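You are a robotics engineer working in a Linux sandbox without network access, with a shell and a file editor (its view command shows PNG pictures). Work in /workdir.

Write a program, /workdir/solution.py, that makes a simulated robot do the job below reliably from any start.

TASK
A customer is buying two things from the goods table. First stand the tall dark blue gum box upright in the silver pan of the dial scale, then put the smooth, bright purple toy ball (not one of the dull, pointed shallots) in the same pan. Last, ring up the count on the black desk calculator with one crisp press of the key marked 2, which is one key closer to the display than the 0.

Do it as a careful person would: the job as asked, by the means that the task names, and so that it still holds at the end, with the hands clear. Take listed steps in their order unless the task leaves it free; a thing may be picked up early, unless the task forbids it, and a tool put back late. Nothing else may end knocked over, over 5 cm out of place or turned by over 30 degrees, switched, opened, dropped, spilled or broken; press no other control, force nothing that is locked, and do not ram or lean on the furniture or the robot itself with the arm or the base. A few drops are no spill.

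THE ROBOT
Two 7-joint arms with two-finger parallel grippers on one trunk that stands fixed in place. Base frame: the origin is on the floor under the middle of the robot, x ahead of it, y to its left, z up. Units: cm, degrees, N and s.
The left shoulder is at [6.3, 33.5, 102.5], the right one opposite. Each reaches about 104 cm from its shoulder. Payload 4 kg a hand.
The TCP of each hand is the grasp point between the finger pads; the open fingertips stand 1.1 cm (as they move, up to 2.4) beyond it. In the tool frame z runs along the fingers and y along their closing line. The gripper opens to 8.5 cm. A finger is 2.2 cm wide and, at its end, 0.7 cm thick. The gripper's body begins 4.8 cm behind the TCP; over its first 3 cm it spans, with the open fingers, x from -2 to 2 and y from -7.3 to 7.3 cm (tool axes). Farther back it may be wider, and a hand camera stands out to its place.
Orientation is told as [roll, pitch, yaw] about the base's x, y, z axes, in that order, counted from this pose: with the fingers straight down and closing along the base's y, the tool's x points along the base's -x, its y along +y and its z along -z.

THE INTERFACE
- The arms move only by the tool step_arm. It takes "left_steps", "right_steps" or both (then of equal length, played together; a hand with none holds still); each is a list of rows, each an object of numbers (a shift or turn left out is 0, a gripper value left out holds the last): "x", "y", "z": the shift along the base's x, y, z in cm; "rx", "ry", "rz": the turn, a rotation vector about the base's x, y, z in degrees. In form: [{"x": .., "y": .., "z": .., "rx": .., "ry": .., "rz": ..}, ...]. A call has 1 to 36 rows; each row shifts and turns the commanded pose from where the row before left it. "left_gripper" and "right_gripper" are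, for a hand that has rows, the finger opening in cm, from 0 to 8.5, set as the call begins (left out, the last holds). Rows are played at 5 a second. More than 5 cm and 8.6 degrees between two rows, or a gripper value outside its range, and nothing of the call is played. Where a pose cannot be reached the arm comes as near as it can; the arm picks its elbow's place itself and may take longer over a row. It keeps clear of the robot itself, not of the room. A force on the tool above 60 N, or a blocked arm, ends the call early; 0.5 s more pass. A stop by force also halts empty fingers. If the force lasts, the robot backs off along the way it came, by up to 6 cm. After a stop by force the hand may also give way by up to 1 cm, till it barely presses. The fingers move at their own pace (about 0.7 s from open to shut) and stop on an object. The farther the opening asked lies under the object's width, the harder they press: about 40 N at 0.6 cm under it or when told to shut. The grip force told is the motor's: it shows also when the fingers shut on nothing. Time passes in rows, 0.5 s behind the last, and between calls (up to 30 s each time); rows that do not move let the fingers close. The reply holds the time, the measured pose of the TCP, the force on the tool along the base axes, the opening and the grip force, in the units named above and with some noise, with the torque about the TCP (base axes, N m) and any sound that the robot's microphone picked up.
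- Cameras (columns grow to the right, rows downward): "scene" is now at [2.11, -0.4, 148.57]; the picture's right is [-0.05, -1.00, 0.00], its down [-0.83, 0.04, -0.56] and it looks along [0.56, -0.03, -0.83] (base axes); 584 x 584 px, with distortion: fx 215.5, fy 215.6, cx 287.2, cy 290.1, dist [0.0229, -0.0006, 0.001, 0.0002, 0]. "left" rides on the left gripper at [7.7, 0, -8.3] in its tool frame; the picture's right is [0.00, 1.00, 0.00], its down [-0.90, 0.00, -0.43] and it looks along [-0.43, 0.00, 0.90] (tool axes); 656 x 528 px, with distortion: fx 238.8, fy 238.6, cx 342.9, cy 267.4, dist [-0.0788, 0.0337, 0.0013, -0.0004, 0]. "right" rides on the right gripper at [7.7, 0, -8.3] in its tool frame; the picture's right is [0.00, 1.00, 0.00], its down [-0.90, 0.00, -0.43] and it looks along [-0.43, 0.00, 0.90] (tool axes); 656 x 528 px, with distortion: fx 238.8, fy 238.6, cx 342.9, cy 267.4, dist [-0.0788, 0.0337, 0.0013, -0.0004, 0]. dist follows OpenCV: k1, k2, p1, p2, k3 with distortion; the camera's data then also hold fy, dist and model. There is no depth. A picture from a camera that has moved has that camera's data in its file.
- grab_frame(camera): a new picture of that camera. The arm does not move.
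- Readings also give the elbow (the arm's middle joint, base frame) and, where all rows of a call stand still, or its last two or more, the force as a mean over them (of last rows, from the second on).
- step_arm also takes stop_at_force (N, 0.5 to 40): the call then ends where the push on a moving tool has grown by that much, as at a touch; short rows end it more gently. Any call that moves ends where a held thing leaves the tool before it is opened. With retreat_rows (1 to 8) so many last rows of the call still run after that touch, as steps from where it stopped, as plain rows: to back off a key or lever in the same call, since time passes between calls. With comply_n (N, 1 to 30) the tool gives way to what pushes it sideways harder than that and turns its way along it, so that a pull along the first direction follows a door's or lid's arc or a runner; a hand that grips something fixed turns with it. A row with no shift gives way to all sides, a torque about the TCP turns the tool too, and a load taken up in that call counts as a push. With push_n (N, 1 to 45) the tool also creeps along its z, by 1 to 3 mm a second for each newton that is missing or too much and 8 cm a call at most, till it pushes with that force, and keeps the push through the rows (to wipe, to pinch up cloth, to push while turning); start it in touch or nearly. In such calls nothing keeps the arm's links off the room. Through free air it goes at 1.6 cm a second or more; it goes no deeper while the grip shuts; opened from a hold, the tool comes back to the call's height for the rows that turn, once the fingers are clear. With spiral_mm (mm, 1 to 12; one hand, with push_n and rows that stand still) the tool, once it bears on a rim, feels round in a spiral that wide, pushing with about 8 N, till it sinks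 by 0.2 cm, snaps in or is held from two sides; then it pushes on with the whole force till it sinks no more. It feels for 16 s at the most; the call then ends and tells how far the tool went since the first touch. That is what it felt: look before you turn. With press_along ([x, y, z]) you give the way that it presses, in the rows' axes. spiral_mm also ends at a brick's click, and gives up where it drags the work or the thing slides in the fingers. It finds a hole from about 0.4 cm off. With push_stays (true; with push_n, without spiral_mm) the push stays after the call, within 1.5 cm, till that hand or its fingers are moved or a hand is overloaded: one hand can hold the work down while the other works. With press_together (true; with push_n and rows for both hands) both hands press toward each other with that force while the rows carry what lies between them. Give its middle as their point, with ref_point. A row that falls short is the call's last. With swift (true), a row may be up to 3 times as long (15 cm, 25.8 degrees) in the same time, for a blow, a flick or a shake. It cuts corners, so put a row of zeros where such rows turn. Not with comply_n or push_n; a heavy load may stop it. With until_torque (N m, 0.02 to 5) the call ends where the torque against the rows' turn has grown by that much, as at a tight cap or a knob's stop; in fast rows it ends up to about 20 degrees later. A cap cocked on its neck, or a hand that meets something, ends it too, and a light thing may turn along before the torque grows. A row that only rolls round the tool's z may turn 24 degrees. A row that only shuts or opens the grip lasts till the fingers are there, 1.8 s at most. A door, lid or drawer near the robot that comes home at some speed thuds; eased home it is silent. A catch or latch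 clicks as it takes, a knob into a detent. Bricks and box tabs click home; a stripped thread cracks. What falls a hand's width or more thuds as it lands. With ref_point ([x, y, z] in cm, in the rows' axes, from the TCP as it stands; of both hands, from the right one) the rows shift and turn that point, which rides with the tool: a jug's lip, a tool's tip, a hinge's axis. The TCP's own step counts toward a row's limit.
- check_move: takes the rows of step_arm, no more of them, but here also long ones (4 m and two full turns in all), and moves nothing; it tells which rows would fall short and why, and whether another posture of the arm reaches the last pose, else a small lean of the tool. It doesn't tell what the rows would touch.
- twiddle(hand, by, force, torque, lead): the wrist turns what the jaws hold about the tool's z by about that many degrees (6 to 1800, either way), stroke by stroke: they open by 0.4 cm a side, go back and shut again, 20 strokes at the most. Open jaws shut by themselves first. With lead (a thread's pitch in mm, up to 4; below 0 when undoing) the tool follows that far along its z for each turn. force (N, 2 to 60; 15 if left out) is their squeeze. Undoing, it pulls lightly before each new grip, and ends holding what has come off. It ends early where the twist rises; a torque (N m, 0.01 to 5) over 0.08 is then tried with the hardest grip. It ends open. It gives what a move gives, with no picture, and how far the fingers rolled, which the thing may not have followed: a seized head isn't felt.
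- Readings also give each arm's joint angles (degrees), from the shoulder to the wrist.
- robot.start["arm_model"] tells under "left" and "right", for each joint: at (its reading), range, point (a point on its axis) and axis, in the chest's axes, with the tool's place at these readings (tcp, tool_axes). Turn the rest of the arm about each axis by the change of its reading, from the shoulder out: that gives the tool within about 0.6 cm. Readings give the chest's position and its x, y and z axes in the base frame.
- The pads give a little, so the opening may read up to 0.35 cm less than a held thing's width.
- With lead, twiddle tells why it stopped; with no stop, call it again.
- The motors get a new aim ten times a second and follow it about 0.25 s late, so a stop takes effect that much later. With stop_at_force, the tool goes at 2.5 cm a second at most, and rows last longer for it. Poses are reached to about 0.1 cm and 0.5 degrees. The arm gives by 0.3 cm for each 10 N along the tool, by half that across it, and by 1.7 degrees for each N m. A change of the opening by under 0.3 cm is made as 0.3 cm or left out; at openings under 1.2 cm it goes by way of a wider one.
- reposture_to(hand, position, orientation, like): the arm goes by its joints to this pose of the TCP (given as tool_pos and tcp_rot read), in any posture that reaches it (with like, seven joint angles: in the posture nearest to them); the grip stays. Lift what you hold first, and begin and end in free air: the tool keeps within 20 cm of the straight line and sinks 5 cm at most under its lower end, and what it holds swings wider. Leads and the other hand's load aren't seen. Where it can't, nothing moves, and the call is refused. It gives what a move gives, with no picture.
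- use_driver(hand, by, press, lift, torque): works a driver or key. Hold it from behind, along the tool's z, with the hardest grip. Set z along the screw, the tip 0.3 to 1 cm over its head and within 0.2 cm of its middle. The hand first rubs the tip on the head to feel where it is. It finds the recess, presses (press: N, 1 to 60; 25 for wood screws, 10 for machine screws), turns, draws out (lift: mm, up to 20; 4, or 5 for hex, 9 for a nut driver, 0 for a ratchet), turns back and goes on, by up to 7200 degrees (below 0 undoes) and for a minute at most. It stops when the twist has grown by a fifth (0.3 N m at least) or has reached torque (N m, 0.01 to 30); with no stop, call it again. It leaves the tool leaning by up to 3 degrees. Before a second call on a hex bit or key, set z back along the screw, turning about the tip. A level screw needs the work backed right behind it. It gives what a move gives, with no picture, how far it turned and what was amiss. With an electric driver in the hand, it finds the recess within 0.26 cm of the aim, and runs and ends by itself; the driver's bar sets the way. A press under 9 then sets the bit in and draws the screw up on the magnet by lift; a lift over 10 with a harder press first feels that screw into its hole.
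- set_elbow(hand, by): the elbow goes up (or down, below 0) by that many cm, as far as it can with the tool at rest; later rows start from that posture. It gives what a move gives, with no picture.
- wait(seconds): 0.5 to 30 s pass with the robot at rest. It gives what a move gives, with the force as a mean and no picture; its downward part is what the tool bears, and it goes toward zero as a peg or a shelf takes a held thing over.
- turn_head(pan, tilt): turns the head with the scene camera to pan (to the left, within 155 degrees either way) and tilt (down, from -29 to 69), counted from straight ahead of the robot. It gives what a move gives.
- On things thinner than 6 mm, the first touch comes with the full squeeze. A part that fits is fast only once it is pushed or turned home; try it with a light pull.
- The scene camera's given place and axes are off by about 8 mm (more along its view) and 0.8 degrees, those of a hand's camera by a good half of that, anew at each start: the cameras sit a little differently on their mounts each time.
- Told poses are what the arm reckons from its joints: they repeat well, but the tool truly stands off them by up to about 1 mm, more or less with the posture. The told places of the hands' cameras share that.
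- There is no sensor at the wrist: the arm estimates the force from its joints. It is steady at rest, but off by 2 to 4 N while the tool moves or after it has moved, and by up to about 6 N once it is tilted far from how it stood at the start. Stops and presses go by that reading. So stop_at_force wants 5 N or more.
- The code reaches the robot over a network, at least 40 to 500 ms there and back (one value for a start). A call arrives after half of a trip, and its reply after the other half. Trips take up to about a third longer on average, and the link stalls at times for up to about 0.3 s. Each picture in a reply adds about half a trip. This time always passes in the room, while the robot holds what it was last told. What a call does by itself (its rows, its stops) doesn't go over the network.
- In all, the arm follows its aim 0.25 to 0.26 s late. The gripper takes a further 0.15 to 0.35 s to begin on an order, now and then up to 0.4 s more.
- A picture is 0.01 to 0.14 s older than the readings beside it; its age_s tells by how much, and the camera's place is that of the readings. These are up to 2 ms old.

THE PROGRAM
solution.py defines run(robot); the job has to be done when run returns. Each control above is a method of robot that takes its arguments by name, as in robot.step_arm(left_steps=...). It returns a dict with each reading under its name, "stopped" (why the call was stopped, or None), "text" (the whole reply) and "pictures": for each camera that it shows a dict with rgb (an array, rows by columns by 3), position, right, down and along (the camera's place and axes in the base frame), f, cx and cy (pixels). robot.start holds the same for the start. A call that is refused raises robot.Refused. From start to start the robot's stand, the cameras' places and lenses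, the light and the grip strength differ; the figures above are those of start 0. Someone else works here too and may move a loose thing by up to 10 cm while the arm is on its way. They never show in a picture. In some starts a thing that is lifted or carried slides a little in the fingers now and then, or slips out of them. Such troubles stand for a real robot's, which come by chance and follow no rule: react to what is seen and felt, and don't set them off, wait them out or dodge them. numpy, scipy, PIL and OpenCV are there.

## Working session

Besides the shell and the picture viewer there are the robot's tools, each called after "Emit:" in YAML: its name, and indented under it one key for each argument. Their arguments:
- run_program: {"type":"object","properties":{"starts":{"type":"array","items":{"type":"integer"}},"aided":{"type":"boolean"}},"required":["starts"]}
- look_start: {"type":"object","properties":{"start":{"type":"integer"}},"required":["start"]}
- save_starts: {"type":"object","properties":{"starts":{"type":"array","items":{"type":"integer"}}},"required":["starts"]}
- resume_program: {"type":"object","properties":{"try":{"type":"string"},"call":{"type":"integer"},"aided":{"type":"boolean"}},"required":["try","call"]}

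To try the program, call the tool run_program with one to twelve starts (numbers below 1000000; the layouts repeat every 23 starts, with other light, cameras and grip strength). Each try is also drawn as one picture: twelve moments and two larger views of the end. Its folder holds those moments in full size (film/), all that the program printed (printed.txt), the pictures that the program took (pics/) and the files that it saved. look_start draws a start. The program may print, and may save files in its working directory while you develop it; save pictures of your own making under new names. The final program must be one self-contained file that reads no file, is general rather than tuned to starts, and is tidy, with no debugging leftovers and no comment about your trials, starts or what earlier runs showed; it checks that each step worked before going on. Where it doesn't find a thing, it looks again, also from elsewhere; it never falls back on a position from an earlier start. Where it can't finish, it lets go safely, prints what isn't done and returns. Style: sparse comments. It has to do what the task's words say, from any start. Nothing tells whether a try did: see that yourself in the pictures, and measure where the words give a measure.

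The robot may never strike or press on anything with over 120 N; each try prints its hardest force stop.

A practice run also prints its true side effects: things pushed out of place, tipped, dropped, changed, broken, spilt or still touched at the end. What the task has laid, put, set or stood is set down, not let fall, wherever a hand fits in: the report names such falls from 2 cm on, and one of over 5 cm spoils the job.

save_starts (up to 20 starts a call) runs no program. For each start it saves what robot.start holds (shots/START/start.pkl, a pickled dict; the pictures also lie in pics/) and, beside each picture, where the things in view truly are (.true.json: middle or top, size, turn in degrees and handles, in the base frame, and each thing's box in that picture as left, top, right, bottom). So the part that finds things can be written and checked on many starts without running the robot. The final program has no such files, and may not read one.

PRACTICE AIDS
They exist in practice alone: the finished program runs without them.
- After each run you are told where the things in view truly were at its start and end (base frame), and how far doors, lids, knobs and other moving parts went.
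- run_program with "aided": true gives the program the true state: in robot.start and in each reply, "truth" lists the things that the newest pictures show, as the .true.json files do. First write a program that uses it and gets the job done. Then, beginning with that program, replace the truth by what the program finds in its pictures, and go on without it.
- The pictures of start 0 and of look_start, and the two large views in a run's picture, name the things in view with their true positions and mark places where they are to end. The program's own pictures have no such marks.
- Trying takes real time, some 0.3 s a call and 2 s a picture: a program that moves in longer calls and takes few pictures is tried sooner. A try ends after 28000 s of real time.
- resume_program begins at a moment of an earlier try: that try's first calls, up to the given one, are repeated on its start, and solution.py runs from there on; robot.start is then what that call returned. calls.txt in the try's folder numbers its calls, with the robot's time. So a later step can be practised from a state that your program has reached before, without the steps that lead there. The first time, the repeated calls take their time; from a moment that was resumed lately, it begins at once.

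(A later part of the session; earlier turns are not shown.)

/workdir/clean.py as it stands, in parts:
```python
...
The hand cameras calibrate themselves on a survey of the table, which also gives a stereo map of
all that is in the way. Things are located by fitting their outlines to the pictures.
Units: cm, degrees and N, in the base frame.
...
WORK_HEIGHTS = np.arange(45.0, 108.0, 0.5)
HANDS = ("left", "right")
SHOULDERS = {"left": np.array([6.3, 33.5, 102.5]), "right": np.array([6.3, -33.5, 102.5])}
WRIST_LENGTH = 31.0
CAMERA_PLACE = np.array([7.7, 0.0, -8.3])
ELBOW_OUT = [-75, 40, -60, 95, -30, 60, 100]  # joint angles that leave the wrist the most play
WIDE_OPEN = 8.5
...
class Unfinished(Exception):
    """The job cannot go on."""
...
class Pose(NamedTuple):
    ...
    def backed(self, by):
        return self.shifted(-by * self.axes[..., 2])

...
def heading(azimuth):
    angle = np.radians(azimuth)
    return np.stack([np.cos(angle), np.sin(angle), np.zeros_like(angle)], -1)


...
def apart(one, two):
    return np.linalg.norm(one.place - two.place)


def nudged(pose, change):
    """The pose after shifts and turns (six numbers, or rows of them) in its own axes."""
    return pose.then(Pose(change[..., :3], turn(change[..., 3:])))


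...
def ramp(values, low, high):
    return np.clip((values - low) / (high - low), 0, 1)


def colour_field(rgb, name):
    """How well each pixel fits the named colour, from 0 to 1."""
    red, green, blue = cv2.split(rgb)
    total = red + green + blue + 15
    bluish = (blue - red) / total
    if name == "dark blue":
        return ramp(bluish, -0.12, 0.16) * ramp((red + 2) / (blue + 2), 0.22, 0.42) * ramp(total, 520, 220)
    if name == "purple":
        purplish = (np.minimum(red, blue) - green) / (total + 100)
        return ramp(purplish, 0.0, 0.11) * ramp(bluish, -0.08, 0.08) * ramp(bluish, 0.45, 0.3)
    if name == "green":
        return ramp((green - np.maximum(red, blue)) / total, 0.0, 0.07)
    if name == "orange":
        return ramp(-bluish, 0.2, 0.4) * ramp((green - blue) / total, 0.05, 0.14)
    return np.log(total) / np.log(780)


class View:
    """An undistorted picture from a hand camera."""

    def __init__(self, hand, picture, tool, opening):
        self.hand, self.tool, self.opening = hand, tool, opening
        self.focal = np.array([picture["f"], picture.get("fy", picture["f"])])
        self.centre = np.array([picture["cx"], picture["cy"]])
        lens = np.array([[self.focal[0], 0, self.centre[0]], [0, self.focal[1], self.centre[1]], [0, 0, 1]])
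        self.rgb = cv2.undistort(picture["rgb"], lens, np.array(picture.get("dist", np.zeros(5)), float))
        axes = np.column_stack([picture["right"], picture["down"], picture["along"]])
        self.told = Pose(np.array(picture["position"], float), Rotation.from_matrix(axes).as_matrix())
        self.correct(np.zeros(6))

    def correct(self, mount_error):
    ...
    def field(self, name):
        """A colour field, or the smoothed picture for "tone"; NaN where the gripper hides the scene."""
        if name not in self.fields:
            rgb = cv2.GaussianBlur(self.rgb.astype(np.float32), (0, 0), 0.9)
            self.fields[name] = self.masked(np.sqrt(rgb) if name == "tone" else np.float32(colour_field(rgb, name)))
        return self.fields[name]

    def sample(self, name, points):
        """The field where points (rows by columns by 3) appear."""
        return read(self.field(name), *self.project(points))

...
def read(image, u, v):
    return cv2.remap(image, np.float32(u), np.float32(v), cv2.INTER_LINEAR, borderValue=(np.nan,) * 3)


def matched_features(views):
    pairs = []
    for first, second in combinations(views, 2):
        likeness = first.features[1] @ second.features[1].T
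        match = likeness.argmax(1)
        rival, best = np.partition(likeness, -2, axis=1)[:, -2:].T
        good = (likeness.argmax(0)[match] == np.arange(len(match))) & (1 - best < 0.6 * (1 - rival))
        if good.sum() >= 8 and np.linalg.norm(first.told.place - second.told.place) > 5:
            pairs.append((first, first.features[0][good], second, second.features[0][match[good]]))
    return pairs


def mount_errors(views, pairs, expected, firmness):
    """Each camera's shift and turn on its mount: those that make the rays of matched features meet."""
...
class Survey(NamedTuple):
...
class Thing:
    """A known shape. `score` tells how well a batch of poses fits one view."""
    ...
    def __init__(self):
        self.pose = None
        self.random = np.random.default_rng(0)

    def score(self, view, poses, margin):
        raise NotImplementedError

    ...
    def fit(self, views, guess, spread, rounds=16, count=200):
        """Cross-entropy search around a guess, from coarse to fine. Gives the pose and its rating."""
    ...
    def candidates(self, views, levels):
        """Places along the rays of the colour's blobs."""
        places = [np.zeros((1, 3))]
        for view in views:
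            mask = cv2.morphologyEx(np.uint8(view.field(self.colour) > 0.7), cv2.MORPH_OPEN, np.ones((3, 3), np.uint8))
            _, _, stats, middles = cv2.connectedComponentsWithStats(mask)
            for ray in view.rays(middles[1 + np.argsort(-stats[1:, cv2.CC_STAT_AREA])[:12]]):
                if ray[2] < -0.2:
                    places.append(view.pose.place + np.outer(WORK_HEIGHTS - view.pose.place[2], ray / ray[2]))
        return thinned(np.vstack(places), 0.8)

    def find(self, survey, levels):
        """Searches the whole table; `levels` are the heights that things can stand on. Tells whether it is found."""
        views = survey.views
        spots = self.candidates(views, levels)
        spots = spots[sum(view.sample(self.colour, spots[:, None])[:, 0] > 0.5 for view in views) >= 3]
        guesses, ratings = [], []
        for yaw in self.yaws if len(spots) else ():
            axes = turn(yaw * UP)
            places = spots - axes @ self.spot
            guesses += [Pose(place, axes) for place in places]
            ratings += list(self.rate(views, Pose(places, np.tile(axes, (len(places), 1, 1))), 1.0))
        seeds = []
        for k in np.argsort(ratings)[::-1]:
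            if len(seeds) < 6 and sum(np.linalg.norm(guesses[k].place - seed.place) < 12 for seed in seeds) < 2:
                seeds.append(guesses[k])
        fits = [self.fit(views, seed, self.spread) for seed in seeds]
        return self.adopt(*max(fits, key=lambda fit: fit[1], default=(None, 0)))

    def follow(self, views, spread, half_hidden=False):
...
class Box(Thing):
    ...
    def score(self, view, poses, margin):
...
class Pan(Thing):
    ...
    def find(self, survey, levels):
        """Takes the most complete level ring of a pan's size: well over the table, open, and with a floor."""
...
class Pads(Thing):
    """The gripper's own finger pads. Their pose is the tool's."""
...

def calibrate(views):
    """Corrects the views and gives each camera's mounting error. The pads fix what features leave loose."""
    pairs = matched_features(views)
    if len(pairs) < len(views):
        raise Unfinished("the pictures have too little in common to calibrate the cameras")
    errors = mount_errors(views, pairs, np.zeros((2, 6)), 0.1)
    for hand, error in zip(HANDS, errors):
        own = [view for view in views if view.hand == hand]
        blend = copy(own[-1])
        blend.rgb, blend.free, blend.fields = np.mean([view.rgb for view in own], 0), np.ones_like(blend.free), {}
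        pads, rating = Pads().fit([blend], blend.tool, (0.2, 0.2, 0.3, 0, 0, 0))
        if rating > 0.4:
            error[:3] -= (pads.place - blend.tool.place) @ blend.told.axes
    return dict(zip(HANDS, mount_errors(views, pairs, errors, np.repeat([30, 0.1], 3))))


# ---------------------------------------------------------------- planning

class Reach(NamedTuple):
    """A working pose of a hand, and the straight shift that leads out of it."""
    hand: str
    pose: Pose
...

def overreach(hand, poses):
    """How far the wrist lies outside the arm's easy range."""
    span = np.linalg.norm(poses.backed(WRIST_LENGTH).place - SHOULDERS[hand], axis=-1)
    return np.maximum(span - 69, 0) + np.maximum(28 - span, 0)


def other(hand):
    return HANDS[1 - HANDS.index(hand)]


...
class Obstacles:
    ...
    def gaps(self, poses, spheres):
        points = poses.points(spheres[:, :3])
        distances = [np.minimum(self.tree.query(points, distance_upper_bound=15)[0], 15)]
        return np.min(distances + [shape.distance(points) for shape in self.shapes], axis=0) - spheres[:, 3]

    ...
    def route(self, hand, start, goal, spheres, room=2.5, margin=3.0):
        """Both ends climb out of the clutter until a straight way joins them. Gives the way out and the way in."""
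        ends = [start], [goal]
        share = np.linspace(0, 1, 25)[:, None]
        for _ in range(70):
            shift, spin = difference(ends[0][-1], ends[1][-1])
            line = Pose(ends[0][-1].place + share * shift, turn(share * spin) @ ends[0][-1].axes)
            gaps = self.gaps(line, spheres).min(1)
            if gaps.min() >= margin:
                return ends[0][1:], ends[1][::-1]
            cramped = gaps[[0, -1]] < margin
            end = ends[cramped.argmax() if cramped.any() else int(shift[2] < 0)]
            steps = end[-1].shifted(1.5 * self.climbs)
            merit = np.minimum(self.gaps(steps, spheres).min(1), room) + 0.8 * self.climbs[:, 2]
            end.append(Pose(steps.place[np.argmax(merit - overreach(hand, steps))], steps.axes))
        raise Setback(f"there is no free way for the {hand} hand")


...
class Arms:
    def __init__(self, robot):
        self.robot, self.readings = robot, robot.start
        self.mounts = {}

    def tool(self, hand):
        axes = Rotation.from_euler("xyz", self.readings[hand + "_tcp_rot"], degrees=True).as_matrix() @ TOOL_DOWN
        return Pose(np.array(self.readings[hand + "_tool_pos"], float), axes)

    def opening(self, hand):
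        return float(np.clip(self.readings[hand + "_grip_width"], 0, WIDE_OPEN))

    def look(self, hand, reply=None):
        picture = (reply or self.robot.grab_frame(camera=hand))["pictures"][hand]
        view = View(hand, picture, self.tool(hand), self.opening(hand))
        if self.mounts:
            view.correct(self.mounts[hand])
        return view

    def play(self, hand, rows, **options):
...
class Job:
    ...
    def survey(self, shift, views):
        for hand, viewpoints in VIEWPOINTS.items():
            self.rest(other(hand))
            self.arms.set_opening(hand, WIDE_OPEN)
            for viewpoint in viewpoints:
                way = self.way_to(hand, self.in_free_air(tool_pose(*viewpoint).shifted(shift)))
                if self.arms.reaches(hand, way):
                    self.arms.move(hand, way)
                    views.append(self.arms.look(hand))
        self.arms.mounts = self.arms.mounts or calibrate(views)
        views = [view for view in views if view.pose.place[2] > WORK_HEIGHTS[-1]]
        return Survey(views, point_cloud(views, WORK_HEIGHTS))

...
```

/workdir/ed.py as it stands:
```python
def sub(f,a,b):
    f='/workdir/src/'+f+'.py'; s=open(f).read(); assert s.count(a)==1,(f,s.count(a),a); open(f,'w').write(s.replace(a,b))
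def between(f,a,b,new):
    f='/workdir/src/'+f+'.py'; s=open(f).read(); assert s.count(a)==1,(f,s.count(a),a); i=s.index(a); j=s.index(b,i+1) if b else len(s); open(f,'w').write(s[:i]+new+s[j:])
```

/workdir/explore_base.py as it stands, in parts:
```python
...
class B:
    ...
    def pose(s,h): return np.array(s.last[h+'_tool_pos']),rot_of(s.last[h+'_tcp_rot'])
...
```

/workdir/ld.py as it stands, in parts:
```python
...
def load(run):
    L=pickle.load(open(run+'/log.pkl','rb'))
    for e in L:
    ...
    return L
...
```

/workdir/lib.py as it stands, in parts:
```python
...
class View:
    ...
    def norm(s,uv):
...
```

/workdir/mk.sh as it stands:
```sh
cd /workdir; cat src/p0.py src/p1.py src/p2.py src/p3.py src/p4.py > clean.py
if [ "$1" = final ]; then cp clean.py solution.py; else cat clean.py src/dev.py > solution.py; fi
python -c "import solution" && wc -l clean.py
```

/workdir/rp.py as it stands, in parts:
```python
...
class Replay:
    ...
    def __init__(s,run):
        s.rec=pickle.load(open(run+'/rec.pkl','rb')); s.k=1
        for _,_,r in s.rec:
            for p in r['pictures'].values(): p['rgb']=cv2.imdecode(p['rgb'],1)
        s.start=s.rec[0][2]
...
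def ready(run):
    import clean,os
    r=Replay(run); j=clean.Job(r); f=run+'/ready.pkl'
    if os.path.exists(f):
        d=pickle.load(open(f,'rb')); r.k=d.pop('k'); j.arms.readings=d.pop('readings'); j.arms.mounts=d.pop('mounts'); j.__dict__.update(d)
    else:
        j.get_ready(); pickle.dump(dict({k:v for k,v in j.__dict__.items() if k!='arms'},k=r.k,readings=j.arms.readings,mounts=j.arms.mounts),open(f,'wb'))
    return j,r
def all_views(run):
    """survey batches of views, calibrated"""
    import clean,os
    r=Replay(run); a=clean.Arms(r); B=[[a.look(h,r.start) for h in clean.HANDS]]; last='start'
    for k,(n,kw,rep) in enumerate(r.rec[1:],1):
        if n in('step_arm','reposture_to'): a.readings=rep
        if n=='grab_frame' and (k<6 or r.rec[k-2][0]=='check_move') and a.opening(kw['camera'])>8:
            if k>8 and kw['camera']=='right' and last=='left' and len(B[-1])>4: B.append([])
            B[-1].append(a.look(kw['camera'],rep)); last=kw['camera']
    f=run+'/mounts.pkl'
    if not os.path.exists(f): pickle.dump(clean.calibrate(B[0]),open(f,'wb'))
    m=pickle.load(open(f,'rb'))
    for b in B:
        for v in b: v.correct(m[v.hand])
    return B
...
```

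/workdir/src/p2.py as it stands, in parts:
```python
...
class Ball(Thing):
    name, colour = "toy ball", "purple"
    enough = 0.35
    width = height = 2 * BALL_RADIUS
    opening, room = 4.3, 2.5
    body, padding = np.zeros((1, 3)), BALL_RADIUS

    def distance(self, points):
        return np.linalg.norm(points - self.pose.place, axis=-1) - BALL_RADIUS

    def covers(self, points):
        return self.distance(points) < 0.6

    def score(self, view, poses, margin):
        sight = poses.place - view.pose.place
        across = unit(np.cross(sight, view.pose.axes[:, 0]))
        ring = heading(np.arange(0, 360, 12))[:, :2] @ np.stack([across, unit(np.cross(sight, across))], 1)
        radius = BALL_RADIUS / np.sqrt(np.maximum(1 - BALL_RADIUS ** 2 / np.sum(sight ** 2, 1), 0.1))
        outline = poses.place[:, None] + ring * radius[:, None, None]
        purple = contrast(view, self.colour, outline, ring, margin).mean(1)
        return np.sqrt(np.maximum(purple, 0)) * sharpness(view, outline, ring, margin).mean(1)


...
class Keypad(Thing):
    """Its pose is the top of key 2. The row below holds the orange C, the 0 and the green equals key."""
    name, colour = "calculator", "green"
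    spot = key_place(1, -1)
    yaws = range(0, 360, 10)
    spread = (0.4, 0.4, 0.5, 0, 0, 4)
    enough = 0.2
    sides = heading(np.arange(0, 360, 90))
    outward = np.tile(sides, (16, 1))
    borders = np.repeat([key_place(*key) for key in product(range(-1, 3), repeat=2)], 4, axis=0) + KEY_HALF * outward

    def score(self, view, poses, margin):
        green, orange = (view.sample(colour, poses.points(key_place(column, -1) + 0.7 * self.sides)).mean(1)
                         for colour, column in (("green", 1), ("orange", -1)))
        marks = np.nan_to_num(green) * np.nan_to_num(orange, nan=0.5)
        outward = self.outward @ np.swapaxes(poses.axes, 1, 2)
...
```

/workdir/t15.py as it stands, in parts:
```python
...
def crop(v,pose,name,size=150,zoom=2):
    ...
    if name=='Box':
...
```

```bash
cd /workdir && export OMP_NUM_THREADS=1 OPENBLAS_NUM_THREADS=1 && cat > e5.py <<'E'
from ed import *
sub('p1','''        return ramp(bluish, -0.12, 0.16) * ramp((red + 2) / (blue + 2), 0.22, 0.42) * ramp(total, 520, 220)
''','''        muted = ramp((red + 2) / (blue + 2), 0.22, 0.42) * ramp(total, 520, 220)
        return muted * ramp(bluish, -0.12, 0.16) * ramp((2 * green - red - blue) / total, 0.1, 0.03)
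''')
E
python e5.py && sh mk.sh && cat > t20.py <<'E'
from rp import *
from clean import *
from t15 import crop
ims=[]
for run in sys.argv[1:]:
    V=[v for v in all_views('runs/'+run)[0] if v.pose.place[2]>WORK_HEIGHTS[-1]]; o=[]
    for T in (Box,Ball):
        t=T(); F=[]; fit=Thing.fit
        def spy(s,v,g,sp,**k):
            p,r=fit(s,v,g,sp,**k); F.append((r,p)); return p,r
        Thing.fit=spy; t.find(Survey(V,None),[61.5,87.4]); Thing.fit=fit
        r,p=max([(r,p) for r,p in F if apart(p,t.pose)>5],key=lambda x:x[0])
        o.append('%.2f/%.2f %s'%(max(r for r,_ in F),r,p.place.round()))
    ims.append(crop(max(V,key=lambda v:t.score(v,nudged(p,np.zeros((1,6))),0.2)[0]),p,'Ball',70,3))
    print(run,*o,flush=True)
cv2.imwrite('v/a.png',np.hstack(ims)[...,::-1])
E
python t20.py 026_start123 026_start121 025_start108 025_start114 024_start104 026_start122
```

```text
1180 clean.py
026_start123 0.75/0.43 [ 53. -11.  65.] 0.70/0.34 [ 58. -18.  55.]
026_start121 0.80/0.43 [56. -6. 64.] 0.71/0.42 [ 59. -13.  69.]
025_start108 0.80/0.37 [45. -1. 65.] 0.67/0.33 [ 56. -19.  55.]
025_start114 0.89/0.42 [ 45. -27.  66.] 0.68/0.37 [ 57. -16.  56.]
024_start104 0.90/0.43 [56. -8. 66.] 0.71/0.38 [ 62. -14.  56.]
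026_start122 0.78/0.61 [ 49. -12.  63.] 0.61/0.31 [ 53. -20.  55.]
```

View /workdir/v/a.png

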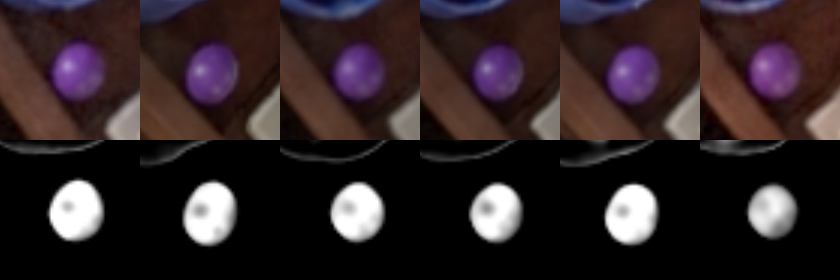

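```bash
cd /workdir && export OMP_NUM_THREADS=1 OPENBLAS_NUM_THREADS=1 && cat > e6.py <<'E'
from ed import *
sub('p2','view.field(self.colour) > 0.7','view.field(self.colour) > 0.5')
sub('p2','spots[:, None])[:, 0] > 0.5 for','spots[:, None])[:, 0] > 0.4 for')
sub('p2','''        fits = [self.fit(views, seed, self.spread) for seed in seeds]
''','''        fits = [self.fit(views, seed, self.spread) for seed in seeds]
        fits = [fit for fit, seed in zip(fits, seeds) if apart(fit[0], seed) < 4]
''')
sub('p2','sum(np.linalg.norm(guesses[k].place - seed.place) < 12 for seed in seeds)','sum(apart(guesses[k], seed) < 12 for seed in seeds)')
E
python e6.py && sh mk.sh && cat > t21.py <<'E'
from rp import *
from clean import *
import glob
if len(sys.argv)==1:
    C=[]
    for run in sorted(glob.glob('runs/01[89]_*')+glob.glob('runs/02[3456]_*')):
        rec=pickle.load(open(run+'/rec.pkl','rb')); o=[]
        for cam in HANDS:
            im=[cv2.imdecode(r['pictures'][cam]['rgb'],1) for n,kw,r in rec if n=='grab_frame' and kw['camera']==cam][1:5]; m=np.mean(im,(0,1,2)); o.append([m[0]/m[2],m[1]/np.sqrt(m[0]*m[2]),m.mean()])
        C.append((run[5:],np.array(o)))
    A=np.array([c[1] for c in C])
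    for h in (0,1):
        for k,n in enumerate(('r/b','g','light')): print(HANDS[h],n,np.percentile(A[:,h,k],[0,10,50,90,100]).round(2),C[A[:,h,k].argmin()][0],C[A[:,h,k].argmax()][0])
for arg in sys.argv[1:]:
    run,g=arg.split(':'); g=np.array(g.split(','),float)
    V=[v for v in all_views('runs/'+run)[0] if v.pose.place[2]>WORK_HEIGHTS[-1]]; o=[]
    for v in V: v.rgb=np.uint8(np.clip(v.rgb*g,0,255)); v.fields={}
    for T in (Keypad,Box,Ball):
        t=T(); F=[]; fit=Thing.fit
        def spy(s,v,g,sp,**k):
            p,r=fit(s,v,g,sp,**k)
            if apart(p,g)<4: F.append((r,p))
            return p,r
        Thing.fit=spy; t.find(Survey(V,None),[61.5,87.4]); Thing.fit=fit
        if not t.pose: o.append('NONE'); continue
        r,p=max([(r,p.place.round()) for r,p in F if np.linalg.norm((p.place-t.pose.place)[:2])>5],key=lambda x:x[0],default=(0,''))
        o.append('%s %.2f/%.2f%s'%(t.pose.place.round(),max(r for r,_ in F),r,p if r>.3 else ''))
    print(arg,*o,flush=True)
E
python t21.py
```

```text
1181 clean.py
left r/b [1.22 1.31 1.38 1.46 1.49] 024_start102 019_start51
left g [0.93 0.94 0.95 0.96 0.97] 025_start115 019_start54
left light [49.84 56.15 60.52 65.42 70.58] 025_start113 025_start111
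right r/b [1.29 1.4  1.46 1.58 1.84] 025_start118 026_start122
right g [0.89 0.91 0.93 0.94 0.96] 019_start51 018_start42
right light [50.91 53.1  57.9  63.55 71.14] 025_start114 026_start124
```

```bash
cd /workdir && export OMP_NUM_THREADS=1 OPENBLAS_NUM_THREADS=1; (python t21.py 026_start122:1,1,1 026_start122:1.05,1,.95 026_start122:1.1,1,.91 026_start123:1,1.07,1 026_start123:1,.93,1 025_start113:.65,.65,.65 > v/o1.txt & python t21.py 025_start118:.95,1,1.05 025_start118:.91,1,1.1 024_start102:.93,1,1.07 025_start115:1,.93,1 026_start124:1.4,1.4,1.4 025_start115:1.08,1,.92 > v/o2.txt; wait); cat v/o1.txt v/o2.txt | tr -s ' '
```

```text
026_start122:1,1,1 [82. 13. 63.] 0.93/0.10 [78. -8. 70.] 0.78/0.50[ 48. -13. 67.] [ 52. -20. 63.] 0.61/0.28
026_start122:1.05,1,.95 [82. 13. 63.] 0.94/0.14 [78. -8. 70.] 0.65/0.52[ 48. -13. 67.] [ 52. -20. 63.] 0.50/0.28
026_start122:1.1,1,.91 [82. 13. 63.] 0.92/0.15 NONE [ 52. -20. 63.] 0.38/0.27
026_start123:1,1.07,1 [87. 14. 64.] 0.60/0.13 [83. -6. 70.] 0.74/0.41[ 53. -11. 66.] [ 57. -18. 64.] 0.69/0.24
026_start123:1,.93,1 [87. 14. 63.] 0.52/0.00 [83. -6. 70.] 0.76/0.41[ 53. -11. 66.] [ 57. -18. 64.] 0.71/0.29
025_start113:.65,.65,.65 [86. 10. 64.] 0.66/0.07 [ 81. -10. 70.] 0.86/0.40[ 52. -14. 66.] [ 55. -21. 64.] 0.57/0.00
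025_start118:.95,1,1.05 [83. 26. 63.] 0.79/0.16 [82. 6. 70.] 0.93/0.51[ 52. -25. 67.] [ 59. -11. 64.] 0.60/0.27
025_start118:.91,1,1.1 [82. 26. 63.] 0.79/0.14 [82. 6. 70.] 0.97/0.55[ 52. -25. 67.] [ 59. -11. 64.] 0.55/0.00
024_start102:.93,1,1.07 [81. 12. 63.] 0.65/0.09 [77. -9. 70.] 1.01/0.49[ 41. -30. 68.] [ 51. -21. 64.] 0.62/0.27
025_start115:1,.93,1 [85. 16. 63.] 0.60/0.08 [82. -4. 70.] 0.81/0.46[ 53. -13. 68.] [ 58. -19. 64.] 0.67/0.31[ 35. -32. 59.]
026_start124:1.4,1.4,1.4 [89. 12. 64.] 0.67/0.10 [84. -9. 70.] 0.74/0.44[ 55. -14. 67.] [ 59. -21. 64.] 0.75/0.23
025_start115:1.08,1,.92 [85. 16. 63.] 0.61/0.12 [82. -4. 70.] 0.60/0.52[ 53. -13. 66.] [ 58. -19. 64.] 0.67/0.27
```

```bash
cd /workdir && export OMP_NUM_THREADS=1 OPENBLAS_NUM_THREADS=1; cat > t22.py <<'E'
from rp import *
from clean import *
import glob,re
def wb(views,q,tol):
    px=np.vstack([cv2.resize(v.rgb,None,fx=.25,fy=.25,interpolation=cv2.INTER_AREA).reshape(-1,3) for v in views]).astype(float)
    px=px[px.max(1)<245]; w=px[px.min(1)>np.percentile(px.min(1),q)]
    t=np.median(w/w.mean(1,keepdims=True),0); return t
R=[]
for run in sorted(glob.glob('runs/02[456]_*')):
    V=all_views(run)[0]; txt=open(run+'/out.txt').read(); ball=np.array(re.search(r'A Ball \S+ \[(.*?)\]',txt)[1].split(),float); key=np.array(re.search(r'A Keypad \S+ \[(.*?)\]',txt)[1].split(),float)
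    box=np.array(re.search(r'F Box 1 \S+ \[(.*?)\]',txt)[1].split(),float); o=[]
    for h,p,n,sp in (('left',box+[0,0,4],'dark blue',1.5),('right',ball,'purple',.8)):
        W=[v for v in V if v.hand==h]; P=p+sp*heading(np.arange(0,360,30))[None]; c=np.array([v.sample('tone',P)[0] for v in W[2:]]).reshape(-1,3)**2; f=np.array([v.sample(n,P)[0] for v in W[2:]]).ravel(); c=c[f>.3]
        m=np.median(c,0); o.append([np.log(m[2]/m[0]),np.log(m[1]**2/m[0]/m[2])/2]+[x for q in (97,90,80) for t in [wb(W,q,0)] for x in (np.log(t[2]/t[0]),np.log(t[1]**2/t[0]/t[2])/2)])
    R.append(o)
R=np.array(R); np.set_printoptions(precision=3,suppress=True)
for h in (0,1):
    print(HANDS[h],'mean',R[:,h].mean(0),'sd',R[:,h].std(0)); print('  resid b/r',[(R[:,h,0]-R[:,h,k]).std().round(3) for k in (2,4,6)],'g',[(R[:,h,1]-R[:,h,k]).std().round(3) for k in (3,5,7)],'122:',R[-3,h])
E
python t22.py
```

```text
left mean [ 0.481 -0.058 -0.036 -0.008 -0.069 -0.011 -0.102 -0.014] sd [0.047 0.016 0.031 0.007 0.033 0.008 0.036 0.008]
  resid b/r [np.float64(0.027), np.float64(0.026), np.float64(0.025)] g [np.float64(0.016), np.float64(0.015), np.float64(0.016)] 122: [ 0.468 -0.066 -0.044 -0.005 -0.09  -0.006 -0.12  -0.009]
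right mean [ 0.358 -0.904 -0.063 -0.006 -0.086 -0.01  -0.113 -0.014] sd [0.08  0.037 0.051 0.012 0.059 0.014 0.064 0.014]
  resid b/r [np.float64(0.037), np.float64(0.03), np.float64(0.029)] g [np.float64(0.035), np.float64(0.035), np.float64(0.035)] 122: [ 0.098 -0.916 -0.24  -0.036 -0.281 -0.044 -0.325 -0.046]
```

```bash
cd /workdir && export OMP_NUM_THREADS=1 OPENBLAS_NUM_THREADS=1 && cat > e7.py <<'E'
from ed import *
sub('p1','''    def __init__(self, hand, picture, tool, opening):
        self.hand, self.tool, self.opening = hand, tool, opening
''','''    def __init__(self, hand, picture, tool, opening, mount_error=(0,) * 6, tint=1.0):
        self.hand, self.tool, self.opening, self.tint = hand, tool, opening, tint
''')
sub('p1','self.correct(np.zeros(6))','self.correct(np.array(mount_error, float))')
sub('p1','self.rgb.astype(np.float32), (0, 0)','np.float32(self.rgb / self.tint), (0, 0)')
sub('p1','ramp(bluish, -0.12, 0.16)','ramp(bluish, -0.1, 0.17)')
sub('p1','ramp(bluish, -0.08, 0.08) * ramp(bluish, 0.45, 0.3)','ramp(bluish, -0.05, 0.11) * ramp(bluish, 0.47, 0.32)')
sub('p1','ramp(-bluish, 0.2, 0.4)','ramp(-bluish, 0.17, 0.37)')
sub('p1','''def matched_features(views):''','''def tint_of(views):
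    """A camera's colour cast, from the whitest tenth of what it sees."""
    pixels = np.vstack([cv2.blur(view.rgb, (4, 4))[::4, ::4].reshape(-1, 3) for view in views])
    pixels = pixels[pixels.max(1) < 245]
    whites = pixels[pixels.min(1) > np.percentile(pixels.min(1), 90)]
    return np.median(whites / whites.mean(1, keepdims=True), axis=0)


def matched_features(views):''')
between('p2','def calibrate(views):',None,'''def calibrate(views):
    """Corrects the views; gives each camera's mounting error and tint. The pads fix what features leave loose."""
    pairs = matched_features(views)
    if len(pairs) < len(views):
        raise Unfinished("the pictures have too little in common to calibrate the cameras")
    errors, tints = mount_errors(views, pairs, np.zeros((2, 6)), 0.1), []
    for hand, error in zip(HANDS, errors):
        own = [view for view in views if view.hand == hand]
        tints.append(tint_of(own))
        for view in own:
            view.tint = tints[-1]
        blend = copy(own[-1])
        blend.rgb, blend.free, blend.fields = np.mean([view.rgb for view in own], 0), np.ones_like(blend.free), {}
        pads, rating = Pads().fit([blend], blend.tool, (0.2, 0.2, 0.3, 0, 0, 0))
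        if rating > 0.4:
            error[:3] -= (pads.place - blend.tool.place) @ blend.told.axes
    errors = mount_errors(views, pairs, errors, np.repeat([30, 0.1], 3))
    return dict(zip(HANDS, zip(errors, tints)))


''')
sub('p3','        self.mounts = {}\n','        self.calibration = {}\n')
sub('p3','''        view = View(hand, picture, self.tool(hand), self.opening(hand))
        if self.mounts:
            view.correct(self.mounts[hand])
        return view
''','''        return View(hand, picture, self.tool(hand), self.opening(hand), *self.calibration.get(hand, ()))
''')
sub('p4','self.arms.mounts = self.arms.mounts or','self.arms.calibration = self.arms.calibration or')
between('p3','def overreach(','def other(','''def wrist_span(hand, poses):
    return np.linalg.norm(poses.backed(WRIST_LENGTH).place - SHOULDERS[hand], axis=-1)


def overreach(hand, poses):
    """How far the wrist lies outside the arm's easy range."""
    span = wrist_span(hand, poses)
    return np.abs(span - np.clip(span, *EASY_SPANS))


''')
sub('p0','WRIST_LENGTH = 31.0\n','WRIST_LENGTH = 31.0\nFOLDED_SPAN, EASY_SPANS = 26.0, (32.0, 69.0)  # from shoulder to wrist\n')
sub('p3','gaps = self.gaps(line, spheres).min(1)\n','gaps = np.minimum(self.gaps(line, spheres).min(1), wrist_span(hand, line) - FOLDED_SPAN)\n')
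E
python e7.py && sh mk.sh && sed -i "s/j.arms.mounts/j.arms.calibration/g; s/mounts.pkl/calib.pkl/; s/v.correct(m\[v.hand\])/v.tint=m[v.hand][1]; v.correct(m[v.hand][0])/" rp.py && rm -f runs/*/ready.pkl && python - <<'E'
from rp import *
from clean import *
D=[]
for run in ('026_start122','026_start121','026_start124'):
    r=Replay('runs/'+run); a=Arms(r)
    for n,kw,rep in r.rec:
        if n=='step_arm':
            a.readings=rep; D+=[(round(rep[h+'_joint angles'][3]),round(float(wrist_span(h,a.tool(h))),1)) for h in HANDS]
D=sorted(set(D)); print(D[:3],D[-12:])
E
(python t21.py 026_start122:1,1,1 026_start123:1,1,1 025_start113:1,1,1 > v/o1.txt & python t21.py 025_start118:1,1,1 025_start115:1,1,1 024_start107:1,1,1 > v/o2.txt; wait); cat v/o1.txt v/o2.txt | tr -s ' '
```

```text
1195 clean.py
[(47, 67.5), (48, 67.2), (54, 65.6)] [(118, 38.1), (119, 38.4), (120, 37.8), (121, 36.5), (121, 37.9), (124, 36.6), (131, 31.9), (134, 29.4), (137, 28.1), (145, 23.4), (145, 23.7), (145, 23.8)]
026_start122:1,1,1 [82. 13. 63.] 0.94/0.26 [78. -8. 69.] 0.90/0.35[45. -0. 69.] [ 52. -20. 64.] 0.70/0.21
026_start123:1,1,1 [87. 14. 64.] 0.59/0.10 [83. -6. 70.] 0.83/0.38[48. 0. 67.] [ 57. -18. 64.] 0.68/0.17
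025_start113:1,1,1 [86. 10. 64.] 0.68/0.12 [ 81. -10. 70.] 0.91/0.37[48. -2. 67.] [ 55. -21. 64.] 0.63/0.18
025_start118:1,1,1 [83. 26. 63.] 0.79/0.18 [82. 6. 70.] 0.86/0.40[ 52. -25. 66.] [ 59. -11. 64.] 0.68/0.19
025_start115:1,1,1 [85. 16. 63.] 0.61/0.10 [82. -4. 70.] 0.85/0.44[ 48. -29. 67.] [ 58. -19. 64.] 0.64/0.21
024_start107:1,1,1 [76. 27. 63.] 0.74/0.11 [76. 7. 70.] 0.92/0.41[ 46. -24. 68.] [ 54. -10. 64.] 0.67/0.24
```

```bash
cd /workdir && python - <<'E'
from ed import *
sub('p2','    enough = 0.2\n','    enough = 0.35\n')
E
sh mk.sh
```

```text
1195 clean.py
```

Emit:
run_program:
  starts: [122,123,125,134,200,201,202,203]

```text
start 122: the program ran to its end; ended at 227 s after 117 calls; force stops 0; side effects: none; picture: runs/027_start122/film.png
truly, at the start (base frame, cm): mint gum box middle [77.8, -8.0, 69.7], turned -135.0 degrees; scale pan middle [67.6, -25.3, 89.7], turned -137.0 degrees; toy ball middle [52.3, -20.0, 63.2], turned -139.0 degrees; calculator two key middle [82.0, 12.6, 63.4], slid to -0.0 (shut 0.0, open 0.2); price card middle [67.6, -25.3, 87.4], its own corners [[67.8, -20.0, 87.3], [62.8, -27.5, 87.3], [67.5, -30.5, 87.3], [72.5, -23.0, 87.3]], 100% lying open
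truly, at the end (base frame, cm): mint gum box middle [68.1, -24.8, 95.6], turned -135.0 degrees; scale pan middle [67.6, -25.3, 89.6], turned -137.0 degrees; toy ball middle [64.5, -27.8, 89.0], turned -148.0 degrees; calculator two key middle [82.1, 12.6, 63.4], slid to -0.0 (shut 0.0, open 0.2); price card middle [67.6, -25.3, 87.3], its own corners [[67.8, -20.0, 87.3], [62.8, -27.5, 87.3], [67.5, -30.6, 87.3], [72.4, -23.1, 87.3]], 100% lying open; zero screw middle [73.9, -32.0, 78.4], turned to -0.0 degrees (shut -90.0, open 90.0)
truly, parts that move: calculator two key slides from 0 (shut) to 2 (open) mm: -0 at the start, -0 to -0 on the way, -0 at the end; scale needle turns from -60 (shut) to 420 (open) degrees: -0.1 at the start, -0.1 to 16.6 on the way, 11 at the end; calculator clear key slides from 0 (shut) to 2 (open) mm: -0 at the start, -0 to -0 on the way, -0 at the end; calculator one key slides from 0 (shut) to 2 (open) mm: -0 at the start, -0 to -0 on the way, -0 at the end; calculator zero key slides from 0 (shut) to 2 (open) mm: -0 at the start, -0 to -0 on the way, -0 at the end; calculator four key slides from 0 (shut) to 2 (open) mm: -0 at the start, -0 to -0 on the way, -0 at the end; calculator equals key slides from 0 (shut) to 2 (open) mm: -0 at the start, -0 to -0 on the way, -0 at the end; calculator plus key slides from 0 (shut) to 2 (open) mm: -0 at the start, -0 to -0 on the way, -0 at the end

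start 123: the program ran to its end; ended at 232 s after 115 calls; force stops 0; side effects: none; picture: runs/027_start123/film.png
truly, at the start (base frame, cm): mint gum box middle [82.9, -6.3, 69.7], turned -136.0 degrees; scale pan middle [72.5, -23.5, 89.7], turned -138.0 degrees; toy ball middle [57.2, -18.0, 63.2], turned -140.0 degrees; calculator two key middle [87.3, 14.2, 63.4], slid to -0.0 (shut 0.0, open 0.2)
truly, at the end (base frame, cm): mint gum box middle [73.1, -22.9, 95.6], turned -134.0 degrees; scale pan middle [72.5, -23.5, 89.6], turned -138.0 degrees; toy ball middle [68.0, -27.6, 89.0], turned -160.0 degrees; calculator two key middle [87.3, 14.1, 63.4], slid to -0.0 (shut 0.0, open 0.2); price card middle [72.4, -23.4, 87.3], its own corners [[72.6, -18.1, 87.3], [67.5, -25.5, 87.3], [72.2, -28.7, 87.3], [77.2, -21.2, 87.3]], 100% lying open
truly, parts that move: calculator two key slides from 0 (shut) to 2 (open) mm: -0 at the start, -0 to -0 on the way, -0 at the end; scale needle turns from -60 (shut) to 420 (open) degrees: -0.1 at the start, -0.1 to 17.4 on the way, 11 at the end; calculator clear key slides from 0 (shut) to 2 (open) mm: -0 at the start, -0 to -0 on the way, -0 at the end; calculator zero key slides from 0 (shut) to 2 (open) mm: -0 at the start, -0 to -0 on the way, -0 at the end; calculator plus key slides from 0 (shut) to 2 (open) mm: -0 at the start, -0 to -0 on the way, -0 at the end; calculator equals key slides from 0 (shut) to 2 (open) mm: -0 at the start, -0 to -0 on the way, -0 at the end; scale platform slides from -2 (shut) to 16 (open) mm: -0 at the start, -0 to -0 on the way, -0 at the end; ribbed bucket handle turns from 0 (shut) to 120 (open) degrees: -0 at the start, -0 to -0 on the way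, -0 at the end

start 125: the program ran to its end; ended at 239 s after 116 calls; force stops 0; side effects: none; picture: runs/027_start125/film.png
truly, at the start (base frame, cm): mint gum box middle [77.2, -8.9, 69.7], turned -136.0 degrees; scale pan middle [66.9, -26.1, 89.7], turned -138.0 degrees; toy ball middle [51.6, -20.7, 63.2], turned -140.0 degrees; calculator two key middle [81.5, 11.6, 63.4], slid to -0.0 (shut 0.0, open 0.2)
truly, at the end (base frame, cm): mint gum box middle [67.4, -25.8, 95.6], turned -137.0 degrees; scale pan middle [66.9, -26.1, 89.6], turned -138.0 degrees; toy ball middle [62.9, -30.7, 89.0], turned -148.0 degrees; calculator two key middle [81.5, 11.6, 63.4], slid to -0.0 (shut 0.0, open 0.2); price card middle [66.9, -26.1, 87.3], its own corners [[67.0, -20.8, 87.3], [62.0, -28.3, 87.3], [66.7, -31.4, 87.3], [71.7, -23.9, 87.3]], 100% lying open; zero screw middle [73.1, -33.0, 78.4], turned to -0.0 degrees (shut -90.0, open 90.0)
truly, parts that move: calculator two key slides from 0 (shut) to 2 (open) mm: -0 at the start, -0 to -0 on the way, -0 at the end; scale needle turns from -60 (shut) to 420 (open) degrees: -0.1 at the start, -0.1 to 19.2 on the way, 11 at the end; calculator clear key slides from 0 (shut) to 2 (open) mm: -0 at the start, -0 to -0 on the way, -0 at the end; calculator one key slides from 0 (shut) to 2 (open) mm: -0 at the start, -0 to -0 on the way, -0 at the end; calculator zero key slides from 0 (shut) to 2 (open) mm: -0 at the start, -0 to -0 on the way, -0 at the end; calculator four key slides from 0 (shut) to 2 (open) mm: -0 at the start, -0 to -0 on the way, -0 at the end; calculator equals key slides from 0 (shut) to 2 (open) mm: -0 at the start, -0 to -0 on the way, -0 at the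 end; calculator five key slides from 0 (shut) to 2 (open) mm: -0 at the start, -0 to -0 on the way, -0 at the end

start 134: the program ran to its end; ended at 191 s after 110 calls; force stops 0; side effects: none; picture: runs/027_start134/film.png
truly, at the start (base frame, cm): mint gum box middle [79.0, -9.3, 69.7], turned -135.0 degrees; scale pan middle [69.1, -26.7, 89.7], turned -137.0 degrees; toy ball middle [53.7, -21.6, 63.2], turned -139.0 degrees; calculator two key middle [82.9, 11.3, 63.4], slid to -0.0 (shut 0.0, open 0.2); price card middle [69.1, -26.7, 87.4], its own corners [[69.1, -21.4, 87.3], [64.3, -29.0, 87.3], [69.0, -32.0, 87.3], [73.9, -24.4, 87.3]], 100% lying open
truly, at the end (base frame, cm): mint gum box middle [69.6, -26.1, 95.6], turned -135.0 degrees; scale pan middle [69.1, -26.7, 89.6], turned -137.0 degrees; toy ball middle [65.4, -29.6, 89.0], turned -151.0 degrees; calculator two key middle [83.0, 11.3, 63.4], slid to -0.0 (shut 0.0, open 0.2); price card middle [69.0, -26.6, 87.3], its own corners [[69.2, -21.3, 87.3], [64.2, -28.8, 87.3], [68.9, -31.9, 87.3], [73.8, -24.3, 87.3]], 100% lying open; zero screw middle [75.4, -33.4, 78.4], turned to -0.0 degrees (shut -90.0, open 90.0)
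truly, parts that move: calculator two key slides from 0 (shut) to 2 (open) mm: -0 at the start, -0 to -0 on the way, -0 at the end; scale needle turns from -60 (shut) to 420 (open) degrees: -0.1 at the start, -0.1 to 18.8 on the way, 11.1 at the end; calculator clear key slides from 0 (shut) to 2 (open) mm: -0 at the start, -0 to -0 on the way, -0 at the end; calculator one key slides from 0 (shut) to 2 (open) mm: -0 at the start, -0 to -0 on the way, -0 at the end; calculator zero key slides from 0 (shut) to 2 (open) mm: -0 at the start, -0 to -0 on the way, -0 at the end; calculator four key slides from 0 (shut) to 2 (open) mm: -0 at the start, -0 to -0 on the way, -0 at the end; calculator equals key slides from 0 (shut) to 2 (open) mm: -0 at the start, -0 to -0 on the way, -0 at the end; calculator plus key slides from 0 (shut) to 2 (open) mm: -0 at the start, -0 to -0 on the way, -0 at the end

start 200: the program ran to its end; ended at 220 s after 117 calls; force stops 0; side effects: none; picture: runs/027_start200/film.png
truly, at the start (base frame, cm): mint gum box middle [80.5, -7.0, 69.7], turned -134.0 degrees; scale pan middle [70.6, -24.5, 89.7], turned -136.0 degrees; toy ball middle [55.2, -19.4, 63.2], turned -138.0 degrees; calculator two key middle [84.3, 13.6, 63.4], slid to -0.0 (shut 0.0, open 0.2)
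truly, at the end (base frame, cm): mint gum box middle [71.2, -23.9, 95.6], turned -134.0 degrees; scale pan middle [70.6, -24.5, 89.6], turned -136.0 degrees; toy ball middle [66.8, -27.4, 89.0], turned -150.0 degrees; calculator two key middle [84.4, 13.6, 63.4], slid to -0.0 (shut 0.0, open 0.2); price card middle [70.6, -24.5, 87.3], its own corners [[70.6, -19.2, 87.3], [65.8, -26.8, 87.3], [70.6, -29.8, 87.3], [75.4, -22.2, 87.3]], 100% lying open
truly, parts that move: calculator two key slides from 0 (shut) to 2 (open) mm: -0 at the start, -0 to -0 on the way, -0 at the end; scale needle turns from -60 (shut) to 420 (open) degrees: -0.1 at the start, -0.1 to 18.5 on the way, 11 at the end; calculator clear key slides from 0 (shut) to 2 (open) mm: -0 at the start, -0 to -0 on the way, -0 at the end; calculator zero key slides from 0 (shut) to 2 (open) mm: -0 at the start, -0 to -0 on the way, -0 at the end; calculator one key slides from 0 (shut) to 2 (open) mm: -0 at the start, -0 to -0 on the way, -0 at the end; calculator plus key slides from 0 (shut) to 2 (open) mm: -0 at the start, -0 to -0 on the way, -0 at the end; calculator equals key slides from 0 (shut) to 2 (open) mm: -0 at the start, -0 to -0 on the way, -0 at the end; scale platform slides from -2 (shut) to 16 (open) mm: -0 at the start, -0 to -0 on the way, -0 at the end

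start 201: the program ran to its end; ended at 223 s after 116 calls; force stops 0; side effects: none; picture: runs/027_start201/film.png
truly, at the start (base frame, cm): mint gum box middle [80.4, 1.7, 69.7], turned -126.0 degrees; scale pan middle [73.0, -17.0, 89.7], turned -128.0 degrees; toy ball middle [57.1, -14.2, 63.2], turned -130.0 degrees; calculator two key middle [81.2, 22.6, 63.4], slid to -0.0 (shut 0.0, open 0.2)
truly, at the end (base frame, cm): mint gum box middle [73.4, -16.5, 95.6], turned -126.0 degrees; scale pan middle [73.0, -17.0, 89.6], turned -128.0 degrees; toy ball middle [69.7, -22.3, 89.0], turned -144.0 degrees; calculator two key middle [81.3, 22.6, 63.4], slid to -0.0 (shut 0.0, open 0.2)
truly, parts that move: calculator two key slides from 0 (shut) to 2 (open) mm: -0 at the start, -0 to -0 on the way, -0 at the end; scale needle turns from -60 (shut) to 420 (open) degrees: -0.1 at the start, -0.1 to 19.5 on the way, 11 at the end; calculator clear key slides from 0 (shut) to 2 (open) mm: -0 at the start, -0 to -0 on the way, -0 at the end; calculator zero key slides from 0 (shut) to 2 (open) mm: -0 at the start, -0 to -0 on the way, -0 at the end; calculator plus key slides from 0 (shut) to 2 (open) mm: -0 at the start, -0 to -0 on the way, -0 at the end; calculator equals key slides from 0 (shut) to 2 (open) mm: -0 at the start, -0 to -0 on the way, -0 at the end; scale platform slides from -2 (shut) to 16 (open) mm: -0 at the start, -0 to -0 on the way, -0 at the end; ribbed bucket handle turns from 0 (shut) to 120 (open) degrees: -0 at the start, -0 to -0 on the way, -0 at the end

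start 202: the program ran to its end; ended at 227 s after 114 calls; force stops 0; side effects: none; picture: runs/027_start202/film.png
truly, at the start (base frame, cm): mint gum box middle [82.1, -4.1, 69.7], turned -135.0 degrees; scale pan middle [72.1, -21.5, 89.7], turned -137.0 degrees; toy ball middle [56.7, -16.4, 63.2], turned -139.0 degrees; calculator two key middle [86.1, 16.4, 63.4], slid to -0.0 (shut 0.0, open 0.2); price card middle [72.1, -21.5, 87.4], its own corners [[72.2, -16.2, 87.3], [67.4, -23.8, 87.3], [72.1, -26.8, 87.3], [76.9, -19.3, 87.3]], 100% lying open
truly, at the end (base frame, cm): mint gum box middle [72.6, -21.2, 95.6], turned -133.0 degrees; scale pan middle [72.1, -21.5, 89.6], turned -137.0 degrees; toy ball middle [68.8, -24.7, 89.0], turned -147.0 degrees; calculator two key middle [86.1, 16.4, 63.4], slid to -0.0 (shut 0.0, open 0.2); price card middle [72.2, -21.5, 87.3], its own corners [[72.2, -16.2, 87.3], [67.4, -23.8, 87.3], [72.1, -26.8, 87.3], [76.9, -19.2, 87.3]], 100% lying open
truly, parts that move: calculator two key slides from 0 (shut) to 2 (open) mm: -0 at the start, -0 to -0 on the way, -0 at the end; scale needle turns from -60 (shut) to 420 (open) degrees: -0.1 at the start, -0.1 to 15.2 on the way, 11.1 at the end; calculator clear key slides from 0 (shut) to 2 (open) mm: -0 at the start, -0 to -0 on the way, -0 at the end; calculator zero key slides from 0 (shut) to 2 (open) mm: -0 at the start, -0 to -0 on the way, -0 at the end; calculator one key slides from 0 (shut) to 2 (open) mm: -0 at the start, -0 to -0 on the way, -0 at the end; calculator plus key slides from 0 (shut) to 2 (open) mm: -0 at the start, -0 to -0 on the way, -0 at the end; calculator equals key slides from 0 (shut) to 2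 (open) mm: -0 at the start, -0 to -0 on the way, -0 at the end; scale platform slides from -2 (shut) to 16 (open) mm: -0 at the start, -0 to -0 on the way, -0 at the end

start 203: the program ran to its end; ended at 231 s after 118 calls; force stops 0; side effects: none; picture: runs/027_start203/film.png
truly, at the start (base frame, cm): mint gum box middle [79.0, -9.3, 69.7], turned -135.0 degrees; scale pan middle [69.1, -26.7, 89.7], turned -137.0 degrees; toy ball middle [53.7, -21.6, 63.2], turned -139.0 degrees; calculator two key middle [82.9, 11.3, 63.4], slid to -0.0 (shut 0.0, open 0.2); price card middle [69.1, -26.7, 87.4], its own corners [[69.1, -21.4, 87.3], [64.3, -29.0, 87.3], [69.0, -32.0, 87.3], [73.9, -24.5, 87.3]], 100% lying open
truly, at the end (base frame, cm): mint gum box middle [69.6, -26.4, 95.6], turned -135.0 degrees; scale pan middle [69.1, -26.7, 89.6], turned -137.0 degrees; toy ball middle [65.5, -29.7, 89.0], turned -154.0 degrees; calculator two key middle [83.0, 11.3, 63.4], slid to -0.0 (shut 0.0, open 0.2); price card middle [69.0, -26.7, 87.3], its own corners [[69.1, -21.4, 87.3], [64.3, -29.1, 87.3], [69.0, -32.0, 87.3], [73.8, -24.4, 87.3]], 100% lying open; zero screw middle [75.4, -33.5, 78.4], turned to -0.0 degrees (shut -90.0, open 90.0)
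truly, parts that move: calculator two key slides from 0 (shut) to 2 (open) mm: -0 at the start, -0 to -0 on the way, -0 at the end; scale needle turns from -60 (shut) to 420 (open) degrees: -0.1 at the start, -0.1 to 18.1 on the way, 11.1 at the end; calculator clear key slides from 0 (shut) to 2 (open) mm: -0 at the start, -0 to -0 on the way, -0 at the end; calculator one key slides from 0 (shut) to 2 (open) mm: -0 at the start, -0 to -0 on the way, -0 at the end; calculator zero key slides from 0 (shut) to 2 (open) mm: -0 at the start, -0 to -0 on the way, -0 at the end; calculator four key slides from 0 (shut) to 2 (open) mm: -0 at the start, -0 to -0 on the way, -0 at the end; calculator equals key slides from 0 (shut) to 2 (open) mm: -0 at the start, -0 to -0 on the way, -0 at the end; calculator plus key slides from 0 (shut) to 2 (open) mm: -0 at the start, -0 to -0 on the way, -0 at the end
```

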